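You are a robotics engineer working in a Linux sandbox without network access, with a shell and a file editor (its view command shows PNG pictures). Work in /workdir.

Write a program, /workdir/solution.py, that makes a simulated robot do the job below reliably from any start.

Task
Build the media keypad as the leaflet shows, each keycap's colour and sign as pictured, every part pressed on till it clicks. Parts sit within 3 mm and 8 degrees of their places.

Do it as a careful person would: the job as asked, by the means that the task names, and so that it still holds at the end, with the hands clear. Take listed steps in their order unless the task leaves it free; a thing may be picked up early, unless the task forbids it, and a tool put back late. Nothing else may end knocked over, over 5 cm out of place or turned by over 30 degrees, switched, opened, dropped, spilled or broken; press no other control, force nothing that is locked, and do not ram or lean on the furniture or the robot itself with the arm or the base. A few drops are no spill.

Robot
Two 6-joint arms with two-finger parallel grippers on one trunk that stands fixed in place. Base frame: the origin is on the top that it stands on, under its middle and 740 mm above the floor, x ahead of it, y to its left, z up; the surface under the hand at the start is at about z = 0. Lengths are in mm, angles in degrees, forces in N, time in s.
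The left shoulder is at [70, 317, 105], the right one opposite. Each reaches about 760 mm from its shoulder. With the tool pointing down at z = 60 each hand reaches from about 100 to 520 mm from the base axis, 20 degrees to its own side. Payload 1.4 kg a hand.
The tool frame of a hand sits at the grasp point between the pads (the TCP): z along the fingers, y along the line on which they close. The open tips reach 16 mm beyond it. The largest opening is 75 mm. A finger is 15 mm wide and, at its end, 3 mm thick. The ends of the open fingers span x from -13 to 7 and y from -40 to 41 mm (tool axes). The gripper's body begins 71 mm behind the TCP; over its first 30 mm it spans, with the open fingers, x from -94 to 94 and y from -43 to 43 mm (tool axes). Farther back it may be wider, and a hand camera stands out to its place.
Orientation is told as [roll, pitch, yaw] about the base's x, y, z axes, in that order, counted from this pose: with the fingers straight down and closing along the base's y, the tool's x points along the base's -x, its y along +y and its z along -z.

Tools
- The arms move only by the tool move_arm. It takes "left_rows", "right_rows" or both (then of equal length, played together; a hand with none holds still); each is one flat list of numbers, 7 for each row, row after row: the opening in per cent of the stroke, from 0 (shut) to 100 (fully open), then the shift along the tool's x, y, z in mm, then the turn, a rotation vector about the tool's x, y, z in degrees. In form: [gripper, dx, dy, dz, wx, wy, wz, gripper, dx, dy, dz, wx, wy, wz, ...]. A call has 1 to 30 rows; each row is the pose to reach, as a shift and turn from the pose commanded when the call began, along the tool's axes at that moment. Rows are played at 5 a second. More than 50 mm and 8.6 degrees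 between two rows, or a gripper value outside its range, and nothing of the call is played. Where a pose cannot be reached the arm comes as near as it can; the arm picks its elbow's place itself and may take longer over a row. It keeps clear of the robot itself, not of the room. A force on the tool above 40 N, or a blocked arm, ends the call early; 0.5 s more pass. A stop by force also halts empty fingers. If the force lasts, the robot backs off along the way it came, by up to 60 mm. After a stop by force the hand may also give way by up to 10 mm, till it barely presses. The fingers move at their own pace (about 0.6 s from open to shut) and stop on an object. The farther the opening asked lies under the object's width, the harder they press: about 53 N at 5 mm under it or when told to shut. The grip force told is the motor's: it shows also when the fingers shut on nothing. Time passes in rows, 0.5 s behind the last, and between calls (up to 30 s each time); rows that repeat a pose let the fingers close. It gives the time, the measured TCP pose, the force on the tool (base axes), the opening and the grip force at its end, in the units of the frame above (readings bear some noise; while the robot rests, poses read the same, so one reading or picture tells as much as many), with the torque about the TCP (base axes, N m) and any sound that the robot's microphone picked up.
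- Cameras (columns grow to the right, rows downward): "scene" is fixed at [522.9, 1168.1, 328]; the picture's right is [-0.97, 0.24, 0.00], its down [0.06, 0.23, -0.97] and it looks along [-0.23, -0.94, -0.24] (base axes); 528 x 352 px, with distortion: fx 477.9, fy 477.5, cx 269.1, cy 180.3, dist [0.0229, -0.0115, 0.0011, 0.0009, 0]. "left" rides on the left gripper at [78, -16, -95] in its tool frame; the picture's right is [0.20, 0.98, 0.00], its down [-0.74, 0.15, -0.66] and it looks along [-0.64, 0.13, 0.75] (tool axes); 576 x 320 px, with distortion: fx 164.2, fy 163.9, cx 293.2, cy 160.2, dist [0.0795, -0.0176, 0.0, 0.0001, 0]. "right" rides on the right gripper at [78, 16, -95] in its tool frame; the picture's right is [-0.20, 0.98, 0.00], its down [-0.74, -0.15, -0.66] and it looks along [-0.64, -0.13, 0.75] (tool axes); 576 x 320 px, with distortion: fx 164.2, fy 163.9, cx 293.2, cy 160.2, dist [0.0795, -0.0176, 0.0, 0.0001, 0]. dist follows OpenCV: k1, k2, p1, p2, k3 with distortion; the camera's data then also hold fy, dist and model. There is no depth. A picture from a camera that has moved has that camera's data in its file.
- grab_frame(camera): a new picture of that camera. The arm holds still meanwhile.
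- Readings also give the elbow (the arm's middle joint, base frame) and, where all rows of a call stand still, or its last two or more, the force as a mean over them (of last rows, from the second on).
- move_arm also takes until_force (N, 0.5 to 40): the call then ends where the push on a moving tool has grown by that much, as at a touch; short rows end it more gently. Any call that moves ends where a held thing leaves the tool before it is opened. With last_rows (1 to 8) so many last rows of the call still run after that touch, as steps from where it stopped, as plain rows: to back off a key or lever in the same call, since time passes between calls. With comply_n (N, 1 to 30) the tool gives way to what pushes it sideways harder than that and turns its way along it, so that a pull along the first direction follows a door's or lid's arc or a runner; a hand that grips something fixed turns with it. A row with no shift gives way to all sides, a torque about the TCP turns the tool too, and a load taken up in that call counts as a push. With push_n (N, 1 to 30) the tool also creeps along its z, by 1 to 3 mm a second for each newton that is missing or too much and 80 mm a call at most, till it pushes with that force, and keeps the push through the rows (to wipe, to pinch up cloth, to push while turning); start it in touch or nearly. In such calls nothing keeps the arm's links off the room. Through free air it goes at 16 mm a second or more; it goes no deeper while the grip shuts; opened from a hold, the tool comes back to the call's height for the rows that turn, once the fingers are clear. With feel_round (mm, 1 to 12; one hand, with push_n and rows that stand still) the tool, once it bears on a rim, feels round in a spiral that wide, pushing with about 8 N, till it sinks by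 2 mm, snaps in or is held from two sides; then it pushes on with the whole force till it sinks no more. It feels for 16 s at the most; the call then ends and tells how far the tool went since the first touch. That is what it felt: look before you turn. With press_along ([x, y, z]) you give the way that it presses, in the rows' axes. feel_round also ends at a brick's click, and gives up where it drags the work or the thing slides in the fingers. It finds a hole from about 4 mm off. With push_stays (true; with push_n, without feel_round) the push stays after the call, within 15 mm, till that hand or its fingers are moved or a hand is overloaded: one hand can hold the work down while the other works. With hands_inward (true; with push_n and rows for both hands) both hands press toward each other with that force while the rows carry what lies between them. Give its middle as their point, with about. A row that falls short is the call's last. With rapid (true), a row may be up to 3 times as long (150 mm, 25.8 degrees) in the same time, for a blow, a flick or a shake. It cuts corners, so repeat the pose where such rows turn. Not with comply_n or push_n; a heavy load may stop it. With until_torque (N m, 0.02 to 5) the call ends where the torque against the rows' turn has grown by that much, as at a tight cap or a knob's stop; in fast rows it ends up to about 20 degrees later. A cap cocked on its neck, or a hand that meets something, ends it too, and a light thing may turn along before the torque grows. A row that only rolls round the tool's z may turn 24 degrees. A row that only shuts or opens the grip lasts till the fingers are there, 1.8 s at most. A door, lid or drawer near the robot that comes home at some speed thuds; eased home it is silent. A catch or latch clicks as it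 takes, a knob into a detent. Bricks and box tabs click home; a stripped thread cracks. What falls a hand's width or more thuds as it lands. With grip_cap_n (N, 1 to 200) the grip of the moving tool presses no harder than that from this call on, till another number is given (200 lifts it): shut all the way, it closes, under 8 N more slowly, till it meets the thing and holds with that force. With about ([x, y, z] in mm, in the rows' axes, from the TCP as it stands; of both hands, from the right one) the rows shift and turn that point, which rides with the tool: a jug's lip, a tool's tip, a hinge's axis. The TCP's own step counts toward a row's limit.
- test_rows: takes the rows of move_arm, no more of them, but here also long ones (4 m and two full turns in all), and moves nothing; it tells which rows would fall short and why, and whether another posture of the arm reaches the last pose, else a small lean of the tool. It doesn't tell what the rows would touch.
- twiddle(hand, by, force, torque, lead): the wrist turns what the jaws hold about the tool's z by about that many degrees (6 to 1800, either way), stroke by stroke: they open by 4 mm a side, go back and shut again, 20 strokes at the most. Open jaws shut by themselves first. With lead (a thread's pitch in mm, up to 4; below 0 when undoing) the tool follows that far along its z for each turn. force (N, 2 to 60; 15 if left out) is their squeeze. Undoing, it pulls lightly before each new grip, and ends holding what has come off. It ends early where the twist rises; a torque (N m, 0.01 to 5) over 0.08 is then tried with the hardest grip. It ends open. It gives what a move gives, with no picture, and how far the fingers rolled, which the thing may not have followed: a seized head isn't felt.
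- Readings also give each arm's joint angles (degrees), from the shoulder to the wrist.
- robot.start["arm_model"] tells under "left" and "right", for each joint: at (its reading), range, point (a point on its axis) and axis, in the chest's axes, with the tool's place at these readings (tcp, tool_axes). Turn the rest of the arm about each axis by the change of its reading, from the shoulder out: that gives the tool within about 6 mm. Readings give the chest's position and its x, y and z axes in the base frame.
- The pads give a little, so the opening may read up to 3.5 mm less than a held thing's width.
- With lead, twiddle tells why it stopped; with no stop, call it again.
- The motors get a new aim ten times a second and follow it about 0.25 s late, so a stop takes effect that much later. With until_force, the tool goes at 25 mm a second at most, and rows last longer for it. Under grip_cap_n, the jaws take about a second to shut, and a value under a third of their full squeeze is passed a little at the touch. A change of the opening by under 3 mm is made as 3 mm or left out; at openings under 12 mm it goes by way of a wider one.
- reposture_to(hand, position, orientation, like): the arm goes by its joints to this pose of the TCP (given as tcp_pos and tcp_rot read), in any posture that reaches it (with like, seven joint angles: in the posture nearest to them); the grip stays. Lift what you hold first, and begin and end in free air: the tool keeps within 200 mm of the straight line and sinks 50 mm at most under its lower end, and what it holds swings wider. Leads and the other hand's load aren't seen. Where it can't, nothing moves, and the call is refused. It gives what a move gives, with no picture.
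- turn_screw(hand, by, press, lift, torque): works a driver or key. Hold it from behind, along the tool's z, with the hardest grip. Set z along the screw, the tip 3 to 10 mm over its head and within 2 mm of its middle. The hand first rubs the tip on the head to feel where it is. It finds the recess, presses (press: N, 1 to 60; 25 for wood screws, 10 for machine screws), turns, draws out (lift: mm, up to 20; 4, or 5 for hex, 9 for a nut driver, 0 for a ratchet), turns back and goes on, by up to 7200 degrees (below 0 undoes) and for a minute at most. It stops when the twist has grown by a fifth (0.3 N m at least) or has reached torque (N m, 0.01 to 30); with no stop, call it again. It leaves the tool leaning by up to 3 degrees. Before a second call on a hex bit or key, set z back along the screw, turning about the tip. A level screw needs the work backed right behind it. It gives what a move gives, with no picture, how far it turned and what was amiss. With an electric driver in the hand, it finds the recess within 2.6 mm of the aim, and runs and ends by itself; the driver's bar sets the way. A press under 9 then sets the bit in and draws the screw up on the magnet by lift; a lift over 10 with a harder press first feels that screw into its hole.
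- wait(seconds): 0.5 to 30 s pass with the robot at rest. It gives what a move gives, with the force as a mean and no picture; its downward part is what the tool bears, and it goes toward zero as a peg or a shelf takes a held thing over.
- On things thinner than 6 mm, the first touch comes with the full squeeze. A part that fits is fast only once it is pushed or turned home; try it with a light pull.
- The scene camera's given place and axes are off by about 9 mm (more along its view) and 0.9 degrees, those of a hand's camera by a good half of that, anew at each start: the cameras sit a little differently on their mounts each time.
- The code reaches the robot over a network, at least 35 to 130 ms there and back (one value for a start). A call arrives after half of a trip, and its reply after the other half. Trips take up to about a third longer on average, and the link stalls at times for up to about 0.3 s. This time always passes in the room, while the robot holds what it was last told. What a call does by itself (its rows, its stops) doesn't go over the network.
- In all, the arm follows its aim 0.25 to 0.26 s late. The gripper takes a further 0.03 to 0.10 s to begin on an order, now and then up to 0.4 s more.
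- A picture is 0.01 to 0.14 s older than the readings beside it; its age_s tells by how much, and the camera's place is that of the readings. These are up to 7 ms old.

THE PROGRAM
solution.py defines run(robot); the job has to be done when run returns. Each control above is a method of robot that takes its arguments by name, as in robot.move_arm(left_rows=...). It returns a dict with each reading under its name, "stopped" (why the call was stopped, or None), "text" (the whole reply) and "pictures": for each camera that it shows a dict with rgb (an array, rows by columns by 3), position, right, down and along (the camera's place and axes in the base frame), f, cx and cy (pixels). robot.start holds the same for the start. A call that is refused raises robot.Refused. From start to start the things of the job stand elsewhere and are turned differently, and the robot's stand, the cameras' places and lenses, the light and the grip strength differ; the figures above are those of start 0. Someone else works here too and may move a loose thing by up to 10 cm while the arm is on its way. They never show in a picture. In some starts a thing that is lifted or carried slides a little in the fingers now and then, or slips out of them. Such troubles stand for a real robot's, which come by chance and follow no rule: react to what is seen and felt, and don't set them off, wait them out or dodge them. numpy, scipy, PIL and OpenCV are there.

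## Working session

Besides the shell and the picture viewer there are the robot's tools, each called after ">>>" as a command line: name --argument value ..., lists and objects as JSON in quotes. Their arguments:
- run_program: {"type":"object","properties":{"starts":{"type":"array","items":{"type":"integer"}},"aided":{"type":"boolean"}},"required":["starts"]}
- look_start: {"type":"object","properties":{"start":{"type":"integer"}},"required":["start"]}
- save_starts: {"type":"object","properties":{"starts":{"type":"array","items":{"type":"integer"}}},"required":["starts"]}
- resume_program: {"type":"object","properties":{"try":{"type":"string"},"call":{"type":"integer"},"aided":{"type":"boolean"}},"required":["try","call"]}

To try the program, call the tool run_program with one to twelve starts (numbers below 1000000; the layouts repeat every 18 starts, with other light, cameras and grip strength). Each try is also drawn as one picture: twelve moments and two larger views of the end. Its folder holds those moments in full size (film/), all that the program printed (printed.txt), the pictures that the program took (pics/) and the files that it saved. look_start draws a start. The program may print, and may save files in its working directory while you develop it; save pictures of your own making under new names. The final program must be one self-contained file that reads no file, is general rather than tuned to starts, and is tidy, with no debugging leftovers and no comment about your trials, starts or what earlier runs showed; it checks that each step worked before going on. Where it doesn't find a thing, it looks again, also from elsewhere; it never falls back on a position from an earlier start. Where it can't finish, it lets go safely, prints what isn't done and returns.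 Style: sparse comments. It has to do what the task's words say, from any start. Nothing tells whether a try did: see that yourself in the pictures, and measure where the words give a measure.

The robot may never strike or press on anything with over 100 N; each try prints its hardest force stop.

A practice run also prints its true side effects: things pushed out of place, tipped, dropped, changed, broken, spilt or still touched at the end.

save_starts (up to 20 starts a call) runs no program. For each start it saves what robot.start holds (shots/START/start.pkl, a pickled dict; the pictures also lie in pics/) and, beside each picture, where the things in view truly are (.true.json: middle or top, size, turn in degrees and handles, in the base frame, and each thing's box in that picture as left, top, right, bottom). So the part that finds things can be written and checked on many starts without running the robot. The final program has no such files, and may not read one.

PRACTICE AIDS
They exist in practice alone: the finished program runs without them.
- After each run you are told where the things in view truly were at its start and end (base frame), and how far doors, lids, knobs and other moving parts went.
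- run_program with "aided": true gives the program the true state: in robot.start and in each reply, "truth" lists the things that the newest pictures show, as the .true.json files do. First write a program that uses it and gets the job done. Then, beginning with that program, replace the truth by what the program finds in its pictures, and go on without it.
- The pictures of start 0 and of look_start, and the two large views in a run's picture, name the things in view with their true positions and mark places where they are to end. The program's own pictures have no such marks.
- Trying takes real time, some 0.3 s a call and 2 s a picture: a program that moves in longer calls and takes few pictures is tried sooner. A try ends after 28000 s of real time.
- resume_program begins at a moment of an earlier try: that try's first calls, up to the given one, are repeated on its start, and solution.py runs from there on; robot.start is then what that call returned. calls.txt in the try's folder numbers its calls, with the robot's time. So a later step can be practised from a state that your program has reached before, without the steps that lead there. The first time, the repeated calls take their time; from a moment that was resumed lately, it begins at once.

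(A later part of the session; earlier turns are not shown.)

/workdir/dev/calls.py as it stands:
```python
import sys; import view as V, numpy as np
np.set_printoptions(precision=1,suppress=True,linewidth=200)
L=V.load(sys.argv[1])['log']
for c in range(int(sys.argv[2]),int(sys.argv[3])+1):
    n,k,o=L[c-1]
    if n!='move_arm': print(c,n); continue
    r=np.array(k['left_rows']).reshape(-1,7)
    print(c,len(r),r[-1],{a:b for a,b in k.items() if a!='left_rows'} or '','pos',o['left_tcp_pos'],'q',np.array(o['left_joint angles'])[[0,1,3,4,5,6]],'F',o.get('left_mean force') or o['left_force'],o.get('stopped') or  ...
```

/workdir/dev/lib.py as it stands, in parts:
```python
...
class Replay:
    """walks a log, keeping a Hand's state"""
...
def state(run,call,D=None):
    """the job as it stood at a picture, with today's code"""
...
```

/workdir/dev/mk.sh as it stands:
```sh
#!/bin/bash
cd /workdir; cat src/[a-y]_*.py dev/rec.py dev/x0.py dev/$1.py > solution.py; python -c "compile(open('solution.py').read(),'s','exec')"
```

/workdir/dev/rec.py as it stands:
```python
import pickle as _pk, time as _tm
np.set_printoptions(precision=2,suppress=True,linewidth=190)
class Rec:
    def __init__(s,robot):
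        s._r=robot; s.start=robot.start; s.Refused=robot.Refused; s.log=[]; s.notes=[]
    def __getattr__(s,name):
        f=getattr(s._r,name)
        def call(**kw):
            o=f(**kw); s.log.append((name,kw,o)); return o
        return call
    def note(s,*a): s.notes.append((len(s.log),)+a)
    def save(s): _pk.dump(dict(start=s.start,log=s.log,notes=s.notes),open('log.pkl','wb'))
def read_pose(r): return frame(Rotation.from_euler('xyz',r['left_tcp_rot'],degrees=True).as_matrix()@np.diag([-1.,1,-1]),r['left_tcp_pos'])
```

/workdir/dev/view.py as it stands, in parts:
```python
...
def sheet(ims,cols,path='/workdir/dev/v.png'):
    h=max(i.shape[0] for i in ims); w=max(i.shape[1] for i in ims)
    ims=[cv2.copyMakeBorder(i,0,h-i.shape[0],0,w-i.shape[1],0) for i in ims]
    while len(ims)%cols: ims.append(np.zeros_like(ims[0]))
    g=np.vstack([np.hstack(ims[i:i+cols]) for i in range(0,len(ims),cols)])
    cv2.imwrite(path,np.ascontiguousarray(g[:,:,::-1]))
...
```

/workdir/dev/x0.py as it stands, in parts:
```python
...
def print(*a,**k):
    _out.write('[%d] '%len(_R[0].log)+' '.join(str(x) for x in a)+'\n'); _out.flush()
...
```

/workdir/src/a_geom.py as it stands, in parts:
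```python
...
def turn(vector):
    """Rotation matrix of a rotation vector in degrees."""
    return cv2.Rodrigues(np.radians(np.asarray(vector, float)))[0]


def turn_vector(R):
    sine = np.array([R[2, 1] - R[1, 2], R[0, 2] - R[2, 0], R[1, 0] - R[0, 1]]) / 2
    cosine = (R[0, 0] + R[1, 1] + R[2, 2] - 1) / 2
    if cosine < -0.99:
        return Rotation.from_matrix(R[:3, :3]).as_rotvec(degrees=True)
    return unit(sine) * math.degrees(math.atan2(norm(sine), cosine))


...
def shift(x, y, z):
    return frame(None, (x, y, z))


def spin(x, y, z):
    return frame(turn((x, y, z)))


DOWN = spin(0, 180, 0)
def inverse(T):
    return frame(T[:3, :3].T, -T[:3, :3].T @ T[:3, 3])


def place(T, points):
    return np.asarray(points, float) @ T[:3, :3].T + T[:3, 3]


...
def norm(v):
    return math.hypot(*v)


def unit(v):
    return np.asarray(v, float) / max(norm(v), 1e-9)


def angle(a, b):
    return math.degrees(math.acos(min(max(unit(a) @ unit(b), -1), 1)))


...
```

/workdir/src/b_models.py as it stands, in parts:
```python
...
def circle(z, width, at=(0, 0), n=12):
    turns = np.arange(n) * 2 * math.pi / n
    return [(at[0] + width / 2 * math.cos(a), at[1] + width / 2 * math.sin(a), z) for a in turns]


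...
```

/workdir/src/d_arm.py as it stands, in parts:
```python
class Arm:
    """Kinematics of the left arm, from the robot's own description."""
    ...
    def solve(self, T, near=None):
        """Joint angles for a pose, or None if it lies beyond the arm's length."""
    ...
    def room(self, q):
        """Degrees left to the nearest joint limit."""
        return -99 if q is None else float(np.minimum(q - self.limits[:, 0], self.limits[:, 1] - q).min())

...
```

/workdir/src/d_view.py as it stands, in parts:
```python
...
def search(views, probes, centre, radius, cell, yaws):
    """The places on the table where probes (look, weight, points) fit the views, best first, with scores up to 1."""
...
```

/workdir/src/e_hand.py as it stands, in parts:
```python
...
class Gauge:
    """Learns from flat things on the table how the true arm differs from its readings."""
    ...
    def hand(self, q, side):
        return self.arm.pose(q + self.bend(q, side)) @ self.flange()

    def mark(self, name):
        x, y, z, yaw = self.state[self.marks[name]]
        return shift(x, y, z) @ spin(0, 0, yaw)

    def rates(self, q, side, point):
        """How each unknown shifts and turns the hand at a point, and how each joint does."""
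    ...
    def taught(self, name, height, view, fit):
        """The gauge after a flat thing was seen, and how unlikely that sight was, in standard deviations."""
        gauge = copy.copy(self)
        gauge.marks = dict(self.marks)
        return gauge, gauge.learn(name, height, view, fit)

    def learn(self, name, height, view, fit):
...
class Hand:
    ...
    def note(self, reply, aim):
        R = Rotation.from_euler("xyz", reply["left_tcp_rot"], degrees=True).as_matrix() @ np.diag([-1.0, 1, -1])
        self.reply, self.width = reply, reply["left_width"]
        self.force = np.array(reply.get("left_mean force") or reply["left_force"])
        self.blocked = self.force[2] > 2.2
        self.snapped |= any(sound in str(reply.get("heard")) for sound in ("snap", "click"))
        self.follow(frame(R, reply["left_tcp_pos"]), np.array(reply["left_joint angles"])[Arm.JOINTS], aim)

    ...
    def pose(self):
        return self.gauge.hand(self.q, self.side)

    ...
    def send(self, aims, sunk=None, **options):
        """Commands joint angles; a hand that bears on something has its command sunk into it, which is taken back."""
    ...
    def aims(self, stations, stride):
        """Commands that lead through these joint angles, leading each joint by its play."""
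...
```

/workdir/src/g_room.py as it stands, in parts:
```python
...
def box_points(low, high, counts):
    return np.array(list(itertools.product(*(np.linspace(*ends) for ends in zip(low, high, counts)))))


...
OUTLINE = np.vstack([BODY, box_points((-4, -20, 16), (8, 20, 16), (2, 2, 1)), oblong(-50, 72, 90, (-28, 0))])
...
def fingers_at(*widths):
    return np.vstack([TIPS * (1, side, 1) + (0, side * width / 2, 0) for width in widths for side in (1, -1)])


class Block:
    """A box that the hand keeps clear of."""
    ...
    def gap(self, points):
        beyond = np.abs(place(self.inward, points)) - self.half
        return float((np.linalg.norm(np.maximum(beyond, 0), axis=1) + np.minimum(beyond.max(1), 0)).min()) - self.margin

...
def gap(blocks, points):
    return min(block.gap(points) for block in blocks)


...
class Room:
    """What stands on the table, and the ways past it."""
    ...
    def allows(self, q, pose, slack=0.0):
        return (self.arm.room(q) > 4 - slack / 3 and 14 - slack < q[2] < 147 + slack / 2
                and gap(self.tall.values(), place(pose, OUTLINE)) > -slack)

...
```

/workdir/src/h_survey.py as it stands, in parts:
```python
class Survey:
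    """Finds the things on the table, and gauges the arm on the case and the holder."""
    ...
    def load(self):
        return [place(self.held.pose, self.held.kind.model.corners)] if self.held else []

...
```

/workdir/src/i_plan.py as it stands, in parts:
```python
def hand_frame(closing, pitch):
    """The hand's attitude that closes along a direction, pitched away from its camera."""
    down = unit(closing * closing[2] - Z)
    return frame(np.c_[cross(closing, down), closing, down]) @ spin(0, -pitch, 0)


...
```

```bash
cd /workdir/dev; cat > t45.py <<'E'
from lib import *
import re
class O: pass
names=[f[9:-4] for f in sorted(glob.glob('/tmp/cal_*.pkl')) if '018_' not in f]
D={n:pickle.load(open(f'/tmp/cal_{n}.pkl','rb')) for n in names}
def go(n,mean,sd,truth=False):
    d=D[n]; g=Gauge(Arm(d[0])); g.state=mean.copy(); g.spread=np.diag(sd**2); out=[]
    for name,q,side,seen,info,_ in d[1]:
        v=O(); v.q,v.side=q,side; v.hand=g.hand(q,side); f=O(); f.pose=v.hand@seen; f.information=info
        s=g.taught(name,Survey.HEIGHTS[name],v,f)[1]
        if s<9: g.learn(name,Survey.HEIGHTS[name],v,f); out.append(s)
    dr=[]
    for m,t in (('case','keypad case'),('holder','switch holder')):
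        p=g.mark(m)[:2,3]-g.arm.root[:2]; r=norm(TR[n][t]-g.arm.root[:2]); dr.append(norm(p)-r)
        if truth:
            h=np.zeros(len(g.state)); h[g.marks[m][:2]]=unit(p); k=g.spread@h/(h@g.spread@h+0.7**2); g.state=g.state+k*(r-norm(p)); g.spread=g.spread-np.outer(k,h@g.spread)
    return g,out,dr
TR={}
for n in names:
    TR[n]={}
    for _,_,o in V.load(n)['log'][:16]:
        for t in o.get('truth',[]): TR[n].setdefault(t['name'],np.array(t['centre'][:2]))
T={}
for n in names:
    if not n.startswith('02'): continue
    calls={}; fl=None
    for l in open(f'/workdir/runs/{n}/out.txt'):
        m=re.search(r'fl\(([\d.]+)',l); fl=float(m[1]) if m else fl
        if ' grasp ' in l and 'drop' in l: arm=True
        m=re.match(r'\[(\d+)\]\s+feel (-?[\d.]+) F',l)
        if m and arm: calls[int(m[1])]=fl; arm=False
    R=Replay(n); T[n]=[]
    for i,(k,_,o) in enumerate(R.D['log']):
        if k=='move_arm':
            R.h.note(o,R.h.q)
            if i+1 in calls: T[n].append((i+1,R.h.q,R.h.side,R.h.width,R.h.force[2],calls[i+1]))
def touches(mean,sd):
    for n in T:
        g=go(n,mean,sd)[0]; out=[]
        for c,q,side,w,F,fl in T[n]:
            H=g.hand(q,side); a=g.arm.rates(q)[1][2]; out.append('r%d p%d %.1f(%.1f)'%(norm((H[:3,3]-g.arm.root)[:2]),angle(H[:3,2],-Z),place(H,fingers_at(w))[:,2].min()-fl,0.0021*F*(a@a)))
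        print(n,'; '.join(out))
g0=Gauge(Arm(D[names[0]][0])); mean=g0.state.copy(); sd=np.sqrt(np.diag(g0.spread))
print(np.array([go(n,mean,sd)[2] for n in names]).T.round(1)); touches(mean,sd)
for it in range(31):
    R=[go(n,mean,sd,True) for n in names]; St=np.array([r[0].state[:24] for r in R]); P=np.array([np.diag(r[0].spread)[:24] for r in R])
    if it%30==0: print(it,'chi',np.mean([np.sum(np.square(r[1])) for r in R]).round(1),'\n mean',St.mean(0),'\n sd',np.sqrt(St.var(0)+P.mean(0)))
    mean[6:]=St.mean(0)[6:]; mean[1:3]=St.mean(0)[1:3]
    if 10<it<20: sd=np.sqrt(St.var(0)+P.mean(0))
print(np.array([go(n,mean,sd)[2] for n in names]).T.round(1)); touches(mean,sd)
E
python t45.py
```

```text
[[  1.2  -4.4 -10.5 -19.   11.7  -0.7  17.   10.4  -0.1  -0.7  -2.7   4.4  -8.4   9.1]
 [  0.9  -2.9  -6.7 -15.4  12.4   1.3 -10.7  11.9   1.8  -1.4  -1.3   4.9  -4.4  11.4]]
020_start12 r344 p0 0.3(0.3); r291 p0 0.7(0.2); r303 p14 1.4(0.3); r298 p0 -0.2(0.3); r378 p1 0.8(0.5); r140 p7 0.7(0.1); r190 p0 -0.1(0.3); r431 p22 1.6(0.5)
021_start0 r426 p0 -1.1(1.2); r513 p16 0.3(0.7); r164 p1 -0.1(0.2); r207 p1 -0.6(0.4); r355 p34 0.4(0.9); r350 p33 1.0(1.3); r348 p46 0.2(1.4); r352 p46 1.0(0.9); r355 p21 -0.1(1.3); r354 p42 0.9(1.1); r351 p41 -0.1(1.4); r349 p26 0.8(1.0); r345 p52 0.6(1.3)
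021_start3 r388 p0 1.8(1.4); r434 p0 1.1(0.8); r300 p33 6.3(0.6); r303 p1 2.0(0.5); r150 p7 1.7(0.5); r150 p6 1.1(0.6); r150 p7 1.4(0.6); r149 p6 1.2(0.8); r151 p0 1.1(0.6); r149 p7 1.3(0.6); r149 p6 0.8(0.9); r154 p6 1.2(0.4); r304 p7 2.8(0.6)
021_start8 r483 p14 1.2(0.9); r484 p14 -0.3(0.7); r169 p0 0.2(0.5); r224 p0 0.1(0.5); r443 p7 0.1(0.6); r303 p13 2.1(0.4); r217 p0 1.4(0.4)
0 chi 45.7 
 mean [ 0.   -1.22  0.47 -0.73  0.39 -0.36  0.    0.06  0.08  0.5  -0.    0.    0.15  0.    0.    0.    0.11  0.06 -1.63  1.41 -1.1  -0.19 -0.04 -0.03] 
 sd [0.   2.82 2.48 2.45 1.64 2.28 0.   0.12 0.12 0.55 0.3  0.   0.04 0.   0.   0.03 0.05 0.04 1.14 1.05 2.08 0.19 0.31 0.3 ]
30 chi 34.0 
 mean [ 0.   -1.48 -1.28 -0.2   0.4  -0.01  0.    0.07  0.33  0.88  0.06  0.    0.12  0.    0.    0.01  0.04  0.1  -1.7   1.93  2.09 -0.27 -0.07  0.06] 
 sd [0.   3.06 4.15 2.77 1.66 2.3  0.   0.14 0.43 1.12 0.3  0.   0.03 0.   0.   0.11 0.04 0.03 1.2  0.84 6.68 0.14 0.29 0.3 ]
[[  2.3  -3.5  -9.9 -18.6  11.6  -0.2  15.   11.3  -0.7  -0.2  -3.4   3.9  -8.7   8.9]
 [  1.   -3.1  -7.3 -15.8  11.7   1.  -12.5  11.8   0.7  -1.7  -2.6   3.7  -5.4  10.8]]
020_start12 r345 p0 0.4(0.3); r292 p0 0.5(0.2); r305 p13 0.8(0.3); r299 p1 -0.3(0.3); r378 p1 1.0(0.5); r142 p6 -1.2(0.1); r191 p1 -1.1(0.3); r432 p22 2.0(0.5)
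021_start0 r426 p0 -0.9(1.2); r513 p15 0.9(0.7); r165 p1 -1.5(0.2); r208 p1 -1.6(0.4); r356 p34 0.8(0.9); r352 p33 0.6(1.3); r350 p46 0.6(1.4); r354 p46 1.9(0.9); r355 p21 0.0(1.3); r355 p42 1.6(1.1); r352 p41 -0.4(1.4); r350 p26 0.5(1.0); r347 p52 0.8(1.3)
021_start3 r388 p0 2.1(1.4); r434 p0 1.4(0.8); r303 p33 6.9(0.6); r303 p1 2.1(0.5); r150 p6 0.8(0.5); r150 p6 0.2(0.6); r150 p7 0.6(0.6); r149 p7 0.3(0.8); r152 p1 0.2(0.6); r150 p7 0.5(0.6); r148 p6 -0.1(0.9); r156 p6 0.6(0.4); r304 p7 3.0(0.6)
021_start8 r483 p14 1.2(0.9); r485 p14 -0.2(0.7); r169 p0 -0.5(0.5); r225 p0 -0.2(0.5); r443 p7 0.2(0.6); r303 p13 1.8(0.4); r217 p0 1.0(0.4)
```

```bash
cd /workdir/dev; python calls.py 021_start3 103 129 | cut -c1-175; python - <<'E'
import view as V
L=V.load('021_start3')['log']
for c in (107,109,116,117,121): print(c,L[c-1][2]['text'][:260].replace('\n',' | '))
E
```

```text
103 2 [100.    6.3  -1.7 -26.6   0.4  -1.4   0.2]  pos [114.4, 183.5, 63.6] q [ 50.1  -2.4 128.3  73.4  82.8  16.2] F [0.1, -0.7, 0.1]  
104 6 [100.  -29.6 -16.5 -10.6  -5.8 -11.3  23.9]  pos [128.6, 153.2, 66.6] q [ 61.1  -4.3 124.5  68.7  87.4   4.4] F [0.2, 0.8, -1.2]  
105 grab_frame
106 13 [ 36.   50.    5.1  13.7 -21.7  17.1  63.5]  pos [106.8, 162.4, 71.1] q [ 84.9  -2.2 124.9  73.7  97.2 -18.2] F [0.2, -0.3, 0.0]  
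107 5 [36.  16.8 -8.6 39.  -6.4  7.5 17.7]  pos [106.9, 184.1, 47.7] q [ 91.5  -1.2 133.   69.7 101.2 -24.3] F [-0.2, -0.2, 0.8]  
108 grab_frame
109 1 [36.1 -0.8 -5.8 20.6 -2.1  2.   5.2]  pos [106.9, 184.2, 47.6] q [ 91.6  -1.2 133.   69.6 101.2 -24.3] F [0.2, -0.2, 0.7]  
110 1 [36.1  0.  -4.6 20.9 -1.9  1.9  5.1]  pos [106.9, 184.2, 47.6] q [ 91.6  -1.2 133.   69.6 101.2 -24.3] F [0.9, 0.4, 0.3]  
111 1 [36.1  0.  -5.  20.9 -1.9  1.9  4.6]  pos [106.9, 184.3, 47.6] q [ 91.6  -1.2 133.   69.6 101.2 -24.3] F [0.3, -0.6, 0.9]  
112 1 [36.1 -0.1 -4.9 20.8 -1.9  1.9  4.6]  pos [106.9, 184.3, 47.6] q [ 91.6  -1.2 133.   69.6 101.2 -24.3] F [1.0, 0.6, 0.8]  
113 1 [36.1 -0.1 -4.9 20.8 -1.9  1.9  4.6]  pos [106.9, 184.3, 47.6] q [ 91.6  -1.2 133.   69.6 101.2 -24.3] F [0.1, -0.9, -0.4]  
114 1 [36.1 -0.1 -4.9 20.8 -1.9  1.9  4.6]  pos [106.9, 184.4, 47.5] q [ 91.6  -1.2 133.   69.6 101.2 -24.3] F [0.2, -0.2, 0.1]  
115 1 [36.1 -0.1 -4.9 20.7 -1.9  1.9  4.6]  pos [106.9, 184.4, 47.5] q [ 91.6  -1.2 133.   69.6 101.2 -24.3] F [-0.7, -0.3, 1.4]  
116 12 [ 36.1 -15.7  -0.7  35.4   0.   -0.   -0. ]  pos [106.8, 184.4, 46.9] q [ 91.7  -1.1 133.1  69.5 101.2 -24.3] F [0.3, -0.3, 1.5]  
117 15 [ 36.1  10.4 -14.1  38.7   9.6  20.4   4.2]  pos [106.6, 185.5, 44.0] q [ 91.7   0.4 133.2  69.3 101.2 -24.3] F [0.4, -0.6, 0.1]  
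118 14 [ 36.1   9.9 -12.9  38.1   8.6  19.3   4.3]  pos [106.6, 185.5, 44.0] q [ 91.8   0.5 133.2  69.3 101.2 -24.3] F [0.1, 0.0, -0.8]  
119 14 [ 36.1  10.7 -13.1  38.2   8.8  19.4   4.2]  pos [106.6, 185.5, 44.0] q [ 91.8   0.5 133.2  69.3 101.2 -24.3] F [0.3, -0.4, 0.8]  
120 14 [ 36.1  10.7 -13.1  38.2   8.8  19.4   4.2]  pos [106.6, 185.5, 44.0] q [ 91.8   0.5 133.2  69.3 101.2 -24.3] F [0.1, 0.6, 0.4]  
121 14 [ 36.1  10.7 -13.1  38.2   8.8  19.4   4.2]  pos [106.6, 185.5, 44.0] q [ 91.8   0.5 133.2  69.3 101.2 -24.3] F [0.5, 0.2, 0.4]  
122 10 [ 36.1 -11.9  -1.1  29.5   0.1   0.2   0. ]  pos [106.6, 185.5, 44.0] q [ 91.8   0.5 133.2  69.3 101.2 -24.3] F [0.2, 0.0, 0.6]  
123 2 [36.1 -6.6 -3.1 30.4 -2.7  0.8  4.5]  pos [106.6, 185.5, 44.0] q [ 91.8   0.5 133.2  69.3 101.2 -24.3] F [0.5, 0.7, 1.2]  
124 2 [36.1 -6.7 -3.8 30.6 -2.4  0.6  4.1]  pos [106.6, 185.5, 43.9] q [ 91.8   0.5 133.2  69.3 101.2 -24.3] F [1.0, 1.2, 0.0]  
125 2 [36.1 -6.6 -3.8 30.5 -2.4  0.6  4.1]  pos [106.6, 185.5, 43.9] q [ 91.8   0.5 133.2  69.3 101.2 -24.3] F [0.1, 1.0, 1.2]  
126 2 [36.1 -6.6 -3.8 30.5 -2.4  0.6  4.1]  pos [106.6, 185.5, 43.9] q [ 91.8   0.5 133.2  69.3 101.2 -24.3] F [-0.3, 0.3, 0.4]  
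127 2 [36.1 -6.6 -3.8 30.5 -2.4  0.6  4.1]  pos [106.6, 185.5, 43.9] q [ 91.8   0.5 133.2  69.3 101.2 -24.3] F [-0.3, 1.4, 0.2]  
128 3 [0. 0. 0. 0. 0. 0. 0.]  pos [106.9, 186.1, 43.3] q [ 91.6   0.8 133.2  69.3 101.2 -24.4] F [-0.08, 0.55, 0.3]  
129 3 [36.1  0.   0.   0.   0.   0.   0. ]  pos [106.7, 185.8, 43.4] q [ 91.8   0.8 133.2  69.3 101.3 -24.3] F [0.25, -0.04, -0.13]  
107 time: 180.7 | left_tcp_pos: [106.9, 184.1, 47.7] | left_tcp_rot: [0.9, 24.0, -117.8] | left_force: [-0.2, -0.2, 0.8] | left_torque: [-0.01, 0.0, 0.02] | left_width: 26.7 | left_grip_force: 0.0 | left_joint angles: [91.5, -1.2, 0.0, 133.0, 69.7, 101.2, -24.3] | left_elbow: [59
109 time: 183.2 | left_tcp_pos: [106.9, 184.2, 47.6] | left_tcp_rot: [0.9, 24.1, -117.8] | left_force: [0.2, -0.2, 0.7] | left_torque: [0.0, 0.04, 0.0] | left_width: 26.7 | left_grip_force: 0.1 | left_joint angles: [91.6, -1.2, 0.0, 133.0, 69.6, 101.2, -24.3] | left_elbow: [59.9,
116 time: 189.1 | left_tcp_pos: [106.8, 184.4, 46.9] | left_tcp_rot: [0.9, 24.0, -117.9] | left_force: [0.3, -0.3, 1.5] | left_torque: [0.05, 0.04, 0.04] | left_width: 26.7 | left_grip_force: 0.1 | left_joint angles: [91.7, -1.1, 0.0, 133.1, 69.5, 101.2, -24.3] | left_elbow: [59.
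117 time: 190.1 | left_tcp_pos: [106.6, 185.5, 44.0] | left_tcp_rot: [0.2, 25.4, -118.3] | left_force: [0.4, -0.6, 0.1] | left_torque: [0.01, 0.02, -0.01] | left_width: 26.7 | left_grip_force: 0.0 | left_joint angles: [91.7, 0.4, 0.0, 133.2, 69.3, 101.2, -24.3] | left_elbow: [58.
121 time: 193.7 | left_tcp_pos: [106.6, 185.5, 44.0] | left_tcp_rot: [0.2, 25.4, -118.3] | left_force: [0.5, 0.2, 0.4] | left_torque: [0.0, 0.02, 0.05] | left_width: 26.7 | left_grip_force: 0.0 | left_joint angles: [91.8, 0.5, 0.0, 133.2, 69.3, 101.2, -24.3] | left_elbow: [58.9, 
```

```bash
cd /workdir/dev; ls -d ../runs/015*; python - <<'E'
import view as V, collections, re, glob
L=V.load(glob.glob('/workdir/runs/015*')[0].split('/')[-1])['log']
T=[(k,o) for n,k,o in L if n=='test_rows']; print(len(T), T[0][1].keys(), T[0][0])
c=collections.Counter(re.sub(r'-?\d+\.?\d*','#',o['text']) for k,o in T)
for t,n in c.most_common(14): print(n,t[:330])
E
cat e15.py 2>/dev/null | head -30; ls
```

```text
../runs/015_start3
50 dict_keys(['stopped', 'text', 'every row is in reach', 'truth', 'pictures']) {'left_rows': [40.0, 95.28057087564363, -24.19440004089313, 68.50307560909249, -1.05517218927415, -1.4295450191498613, 9.741458553914814]}
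29 every row is in reach
14 left hand would fall short: row # (row #: the arm would meet the robot's body; short by # mm and # degrees; no clear posture reaches the last pose from here; it does with the tool turned by [#, #, #] degrees about the base axes)
7 left hand would fall short: row # (row #: the arm would meet the robot's body; short by # mm and # degrees; no clear posture reaches the last pose from here)
arm006.pkl
base0.py
cal12.pkl
cal2.pkl
calls.py
e.py
e1.py
e2.py
e3.py
e4.py
e5.py
e6.py
e7.py
e8.py
f1.py
f2.py
f3.py
fits.py
kin.py
lay.py
layouts.pkl
layouts.py
lib.py
mk.sh
o0.txt
o1.txt
rec.py
res.pkl
res0.pkl
res1.pkl
scene0.png
scene1.png
scene2.png
show.py
sub.py
t1.py
t10.py
t11.py
t12.py
t13.py
t14.py
t15.py
t16.py
t17.py
t18.py
t19.py
t2.py
t20.py
t21.py
t22.py
t23.py
t24.py
t25.py
t26.py
t27.py
t28.py
t3.py
t30.py
t31.py
t32.py
t33.py
t34.py
t35.py
t36.py
t4.out
t4.py
t40.py
t41.py
t42.py
t43.py
t44.py
t45.py
t5.py
t6.py
t7.py
t8.py
t9.py
v.png
v1.png
v2.png
view.py
x0.py
x1.py
```

```bash
cd /workdir/dev; cat > f4.py <<'E'
def work(job):
    h=job.hand; arm=h.arm; rng=np.random.default_rng(1); out=[]
    q0=arm.solve(shift(230,130,90)@spin(0,0,-45)@DOWN); h.send(h.aims([arm.solve(shift(300,300,120)@DOWN),q0],30))
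    T0=arm.pose(h.q+h.lag)
    while len(out)<650:
        r=rng.uniform(85,210); hd=rng.uniform(-85,-15); p=arm.root+turn(Z*hd)@X*r+Z*rng.uniform(15,100)
        cl=turn(Z*(hd+rng.uniform(-120,120)))@Y
        T=shift(*p)@hand_frame(cl,rng.uniform(-36,36)); q=arm.solve(T)
        if arm.room(q)<1: continue
        d=Block(shift(*arm.root),(-1,-1,0),(1,1,165),0).gap(place(T,OUTLINE))
        if not 45<d<115: continue
        s=inverse(T0)@T; o=h.robot.test_rows(left_rows=[40.,*map(float,s[:3,3]),*map(float,turn_vector(s))])
        out.append((q,T,o['text']))
    _pk.dump(out,open('env.pkl','wb'))
E
./mk.sh f4
```

```text
(no output)
```

>>> run_program --starts '[3]' --aided true

```text
start 3: the program ran to its end; ended at 88 s after 651 calls; force stops 0; side effects: none; picture: runs/022_start3/film.png
truly, at the start (base frame, mm): keypad case middle [367.0, 286.0, 14.0], turned 161.0 degrees; key switch middle [589.0, 421.0, 8.0], turned 160.0 degrees; key switch middle [645.0, 431.0, 8.0], turned 26.0 degrees; key switch middle [604.0, 486.0, 8.0], turned 38.0 degrees; key switch middle [411.0, 482.0, 8.0], turned 132.0 degrees; key switch middle [458.0, 525.0, 8.0], turned 112.0 degrees; key switch middle [462.0, 468.0, 14.0], turned -135.0 degrees; blue keycap middle [126.0, 191.0, 9.0], turned -130.0 degrees; green keycap middle [193.0, 198.0, 9.0], turned -130.0 degrees; purple keycap middle [95.0, 154.0, 9.0], turned -130.0 degrees; yellow keycap middle [132.0, 124.0, 9.0], turned -130.0 degrees; red keycap middle [156.0, 228.0, 9.0], turned -130.0 degrees; white keycap middle [163.0, 161.0, 9.0], turned -130.0 degrees; display module middle [533.0, 529.0, 14.0], turned 32.0 degrees; copper knob middle [82.0, 100.0, 12.0], turned -130.0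 degrees; switch holder middle [495.0, 467.0, 6.0], turned -135.0 degrees
truly, at the end (base frame, mm): keypad case middle [367.0, 286.0, 14.0], turned 161.0 degrees; key switch middle [589.0, 421.0, 8.0], turned 160.0 degrees; key switch middle [645.0, 431.0, 8.0], turned 26.0 degrees; key switch middle [604.0, 486.0, 8.0], turned 38.0 degrees; key switch middle [411.0, 482.0, 8.0], turned 132.0 degrees; key switch middle [458.0, 525.0, 8.0], turned 112.0 degrees; key switch middle [462.0, 468.0, 14.0], turned -135.0 degrees; blue keycap middle [126.0, 191.0, 9.0], turned -130.0 degrees; green keycap middle [193.0, 198.0, 9.0], turned -130.0 degrees; purple keycap middle [95.0, 154.0, 9.0], turned -130.0 degrees; yellow keycap middle [132.0, 124.0, 9.0], turned -130.0 degrees; red keycap middle [156.0, 228.0, 9.0], turned -130.0 degrees; white keycap middle [163.0, 161.0, 9.0], turned -130.0 degrees; display module middle [533.0, 529.0, 14.0], turned 32.0 degrees; copper knob middle [82.0, 100.0, 12.0], turned -130.0 degrees; keycap tray middle [129.0, 157.0, 5.0], turned -130.0 degrees
```

```bash
cd /workdir/dev; cat > t46.py <<'E'
from lib import *
import collections,re
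D=pickle.load(open('/workdir/runs/022_start3/env.pkl','rb')); arm=Arm(V.load('022_start3')['start'])
c=collections.Counter(re.sub(r'-?\d+\.?\d*','#',t) for _,_,t in D)
for t,n in c.most_common(9): print(n,t[:300])
ok=np.array(['every row' in t for _,_,t in D]); bad=np.array(['no clear posture' in t for _,_,t in D])
import matplotlib; matplotlib.use('Agg'); import matplotlib.pyplot as plt
fig,ax=plt.subplots(2,2,figsize=(14,11))
for (q,T,t),o,b in zip(D,ok,bad):
    W=inverse(shift(*arm.root)@spin(0,0,(q[0]-0)*arm.axes[0,2]))@T
    col='g' if o else 'r' if b else 'y'
    for k,P in enumerate((place(W,(79,-16,-95)),place(W,(-94,0,-90)))):
        if norm(P[:2])<150: ax[k,0].plot(P[0],P[1],'.',c=col); ax[k,1].plot(norm(P[:2]),P[2],'.',c=col)
for a in ax.ravel(): a.grid(); a.set_aspect('equal')
plt.tight_layout(); plt.savefig('v.png',dpi=85)
E
python t46.py
```

```text
509 every row is in reach
86 left hand would fall short: row # (row #: the arm would meet the robot's body; short by # mm and # degrees; no clear posture reaches the last pose from here; it does with the tool turned by [#, #, #] degrees about the base axes)
53 left hand would fall short: row # (row #: the arm would meet the robot's body; short by # mm and # degrees; no clear posture reaches the last pose from here)
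2 left hand would fall short: row # (row #: the arm would meet the robot's body; short by # mm and # degrees; another posture of the arm reaches the last pose)Traceback (most recent call last):
  File "/workdir/dev/t46.py", line 7, in <module>
    import matplotlib; matplotlib.use('Agg'); import matplotlib.pyplot as plt
    ^^^^^^^^^^^^^^^^^
ModuleNotFoundError: No module named 'matplotlib'
```

```bash
cd /workdir/dev; cat > t46.py <<'E'
from lib import *
D=pickle.load(open('/workdir/runs/022_start3/env.pkl','rb')); arm=Arm(V.load('022_start3')['start'])
ims=[np.full((450,450,3),255,np.uint8) for _ in range(4)]
for im in ims:
    for g in range(0,450,30): cv2.line(im,(g,0),(g,450),(225,)*3); cv2.line(im,(0,g),(450,g),(225,)*3)
def dot(k,x,y,col): cv2.circle(ims[k],(int(x*1.5),int(450-y*1.5)),3,col,-1)
for q,T,t in D:
    W=inverse(shift(*arm.root)@spin(0,0,q[0]*arm.axes[0,2]))@T
    col=(0,170,0) if 'every row' in t else (255,0,0) if 'no clear' in t else (0,0,255)
    P=place(W,(79,-16,-95)); Q=place(W,(-94,0,-90))
    if norm(P[:2])<norm(Q[:2]): dot(0,P[0]+100,P[1]+160,col); dot(1,norm(P[:2]),P[2],col)
    else: dot(2,Q[0]+100,Q[1]+160,col); dot(3,norm(Q[:2]),Q[2],col)
V.sheet(ims,2)
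E
python t46.py
```

```text
(no output)
```

View /workdir/dev/v.png

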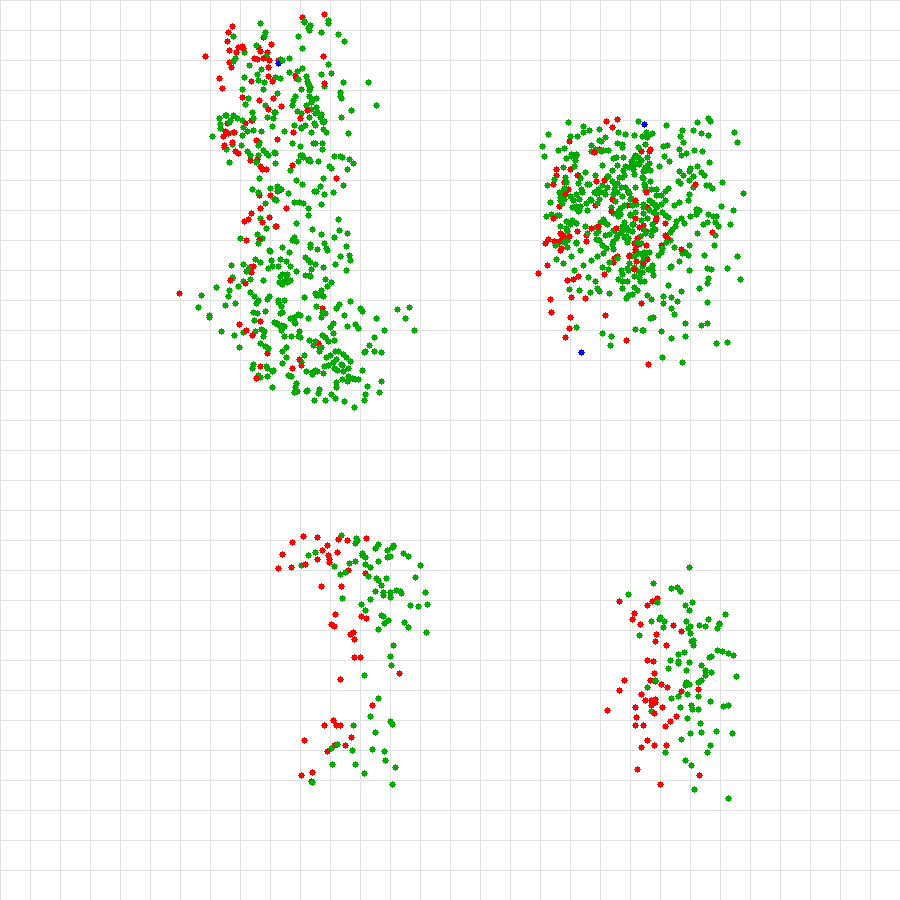

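```bash
cd /workdir/dev; cat > t47.py <<'E'
from lib import *
D=pickle.load(open('/workdir/runs/022_start3/env.pkl','rb')); arm=Arm(V.load('022_start3')['start'])
D=[d for d in D if 'another' not in d[2]]; bad=np.array(['no clear' in t for _,_,t in D]); Ts=np.array([T for _,T,_ in D]); Q=np.array([q for q,_,_ in D])
class H: arm=arm
room=Room(H); now=np.array([not room.allows(q,T) or arm.room(q)<4 for q,T,_ in D]); lim=np.array([arm.room(q)<4 or q[2]>147 for q in Q])
print('bad',bad.sum(),'missed by my model',(bad&~now).sum(),'needlessly refused',(~bad&now&~lim).sum(),'J3>147 bad',(bad&(Q[:,2]>147)).sum(),(Q[:,2]>147).sum())
G=box_points((-110,-90,-200),(110,90,10),(23,19,22)); P=np.einsum('nij,gj->ngi',Ts[:,:3,:3],G)+Ts[:,None,:3,3]
F={'pole':np.linalg.norm(P[...,:2],axis=2)}
for top in (50,100,165,300): F[f'base{top}']=np.hypot(np.linalg.norm(P[...,:2]-arm.root[:2],axis=2),np.maximum(P[...,2]-top,0))
left=bad.copy()
for k in range(7):
    best=max(((((f[left]<np.sort(f[~bad],0)[1]).sum(0)),n,f) for n,f in F.items()),key=lambda b:b[0].max()); g=best[0].argmax(); f=best[2][:,g]; th=np.sort(f[~bad])[1]
    print(best[1],G[g],'<',th.round(),'explains',best[0][g]); left&=f>=th
print(left.sum())
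for q,T,t in [d for d,m in zip(D,bad&~now) if m][:25]: print(q.round(),T[:3,3].round(),round(room.tall['base'].gap(place(T,OUTLINE))),round(room.tall['pole'].gap(place(T,OUTLINE))),t.split('short by')[1][:22])
E
python t47.py
```

```text
bad 139 missed by my model 24 needlessly refused 117 J3>147 bad 36 52
base100 [-30.   0. -90.] < 135.0 explains 55
base50 [110. -20. -60.] < 77.0 explains 15
base50 [ 40. -30.   0.] < 73.0 explains 13
pole [ -10.   40. -160.] < 114.0 explains 11
base50 [-40. -40. -80.] < 125.0 explains 6
base50 [-40.   0.  10.] < 119.0 explains 6
base50 [ 20. -90. -20.] < 48.0 explains 5
28
[102. -10. 136.  66. 102. -43.] [ 95. 163.  49.] 15 0  18.0 mm and 13.0 degr
[ 97.  -9. 138.  62.  97. -32.] [ 89. 172.  32.] 6 10  29.0 mm and 16.0 degr
[ 49. -28. 145.  66.  75.  78.] [ 76. 153.  57.] 10 44  21.0 mm and 10.0 degr
[ 94. -15. 140.  67. 106. -53.] [133. 179.  56.] 14 25  6.0 mm and 5.0 degree
[101. -12. 146.  53. 112. -72.] [132. 141.  26.] 38 30  8.0 mm and 9.0 degree
[104. -18. 145.  57.  95. -48.] [ 75. 167.  22.] 2 25  45.0 mm and 29.0 degr
[ 55.   7. 133.  66.  75.  28.] [ 76. 163.  29.] 29 67  8.0 mm and 2.0 degree
[ 67.  14. 131.  68.  94.  -6.] [116. 206.  16.] 2 61  5.0 mm and 2.0 degree
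[ 73. -10. 145.  60. 112. -54.] [183. 222.  32.] 17 75  4.0 mm and 3.0 degree
[ 86. -30. 142.  69. 118.  93.] [108. 169.  56.] 9 43  3.0 mm and 1.0 degree
[ 94. -16. 138.  65.  99. -54.] [113. 163.  54.] 17 17  5.0 mm and 4.0 degree
[ 80. -29. 147.  52.  79. -44.] [ 85. 152.  30.] 2 49  15.0 mm and 8.0 degre
[118.  -8. 141.  63. 107. -46.] [ 76. 162.  36.] 13 28  37.0 mm and 29.0 degr
[  51.  -36.  145.   71.   86. -103.] [162. 225.  50.] 0 125  10.0 mm and 9.0 degre
[113. -27. 144.  66. 103. -76.] [ 85. 157.  56.] 10 55  24.0 mm and 24.0 degr
[120. -15. 144.  62. 118. -68.] [ 97. 136.  56.] 28 37  11.0 mm and 12.0 degr
[ 78. -25. 140.  72. 111. 109.] [109. 166.  51.] 19 15  9.0 mm and 5.0 degree
[ 68. -17. 146.  61. 104. -57.] [173. 225.  32.] 8 98  4.0 mm and 3.0 degree
[ 79.   1. 131.  69. 100. -24.] [130. 189.  45.] 7 24  5.0 mm and 3.0 degree
[107. -16. 146.  61. 109. -59.] [115. 171.  36.] 12 46  22.0 mm and 22.0 degr
[114.   2. 138.  63. 107. -34.] [ 80. 169.  26.] 14 9  40.0 mm and 27.0 degr
[112. -16. 146.  58. 116. -73.] [112. 134.  46.] 31 35  11.0 mm and 13.0 degr
[ 71. -26. 139.  74. 107. 112.] [117. 170.  57.] 20 25  6.0 mm and 4.0 degree
[106.  -7. 144.  60. 110. -49.] [115. 173.  28.] 11 24  23.0 mm and 20.0 degr
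```

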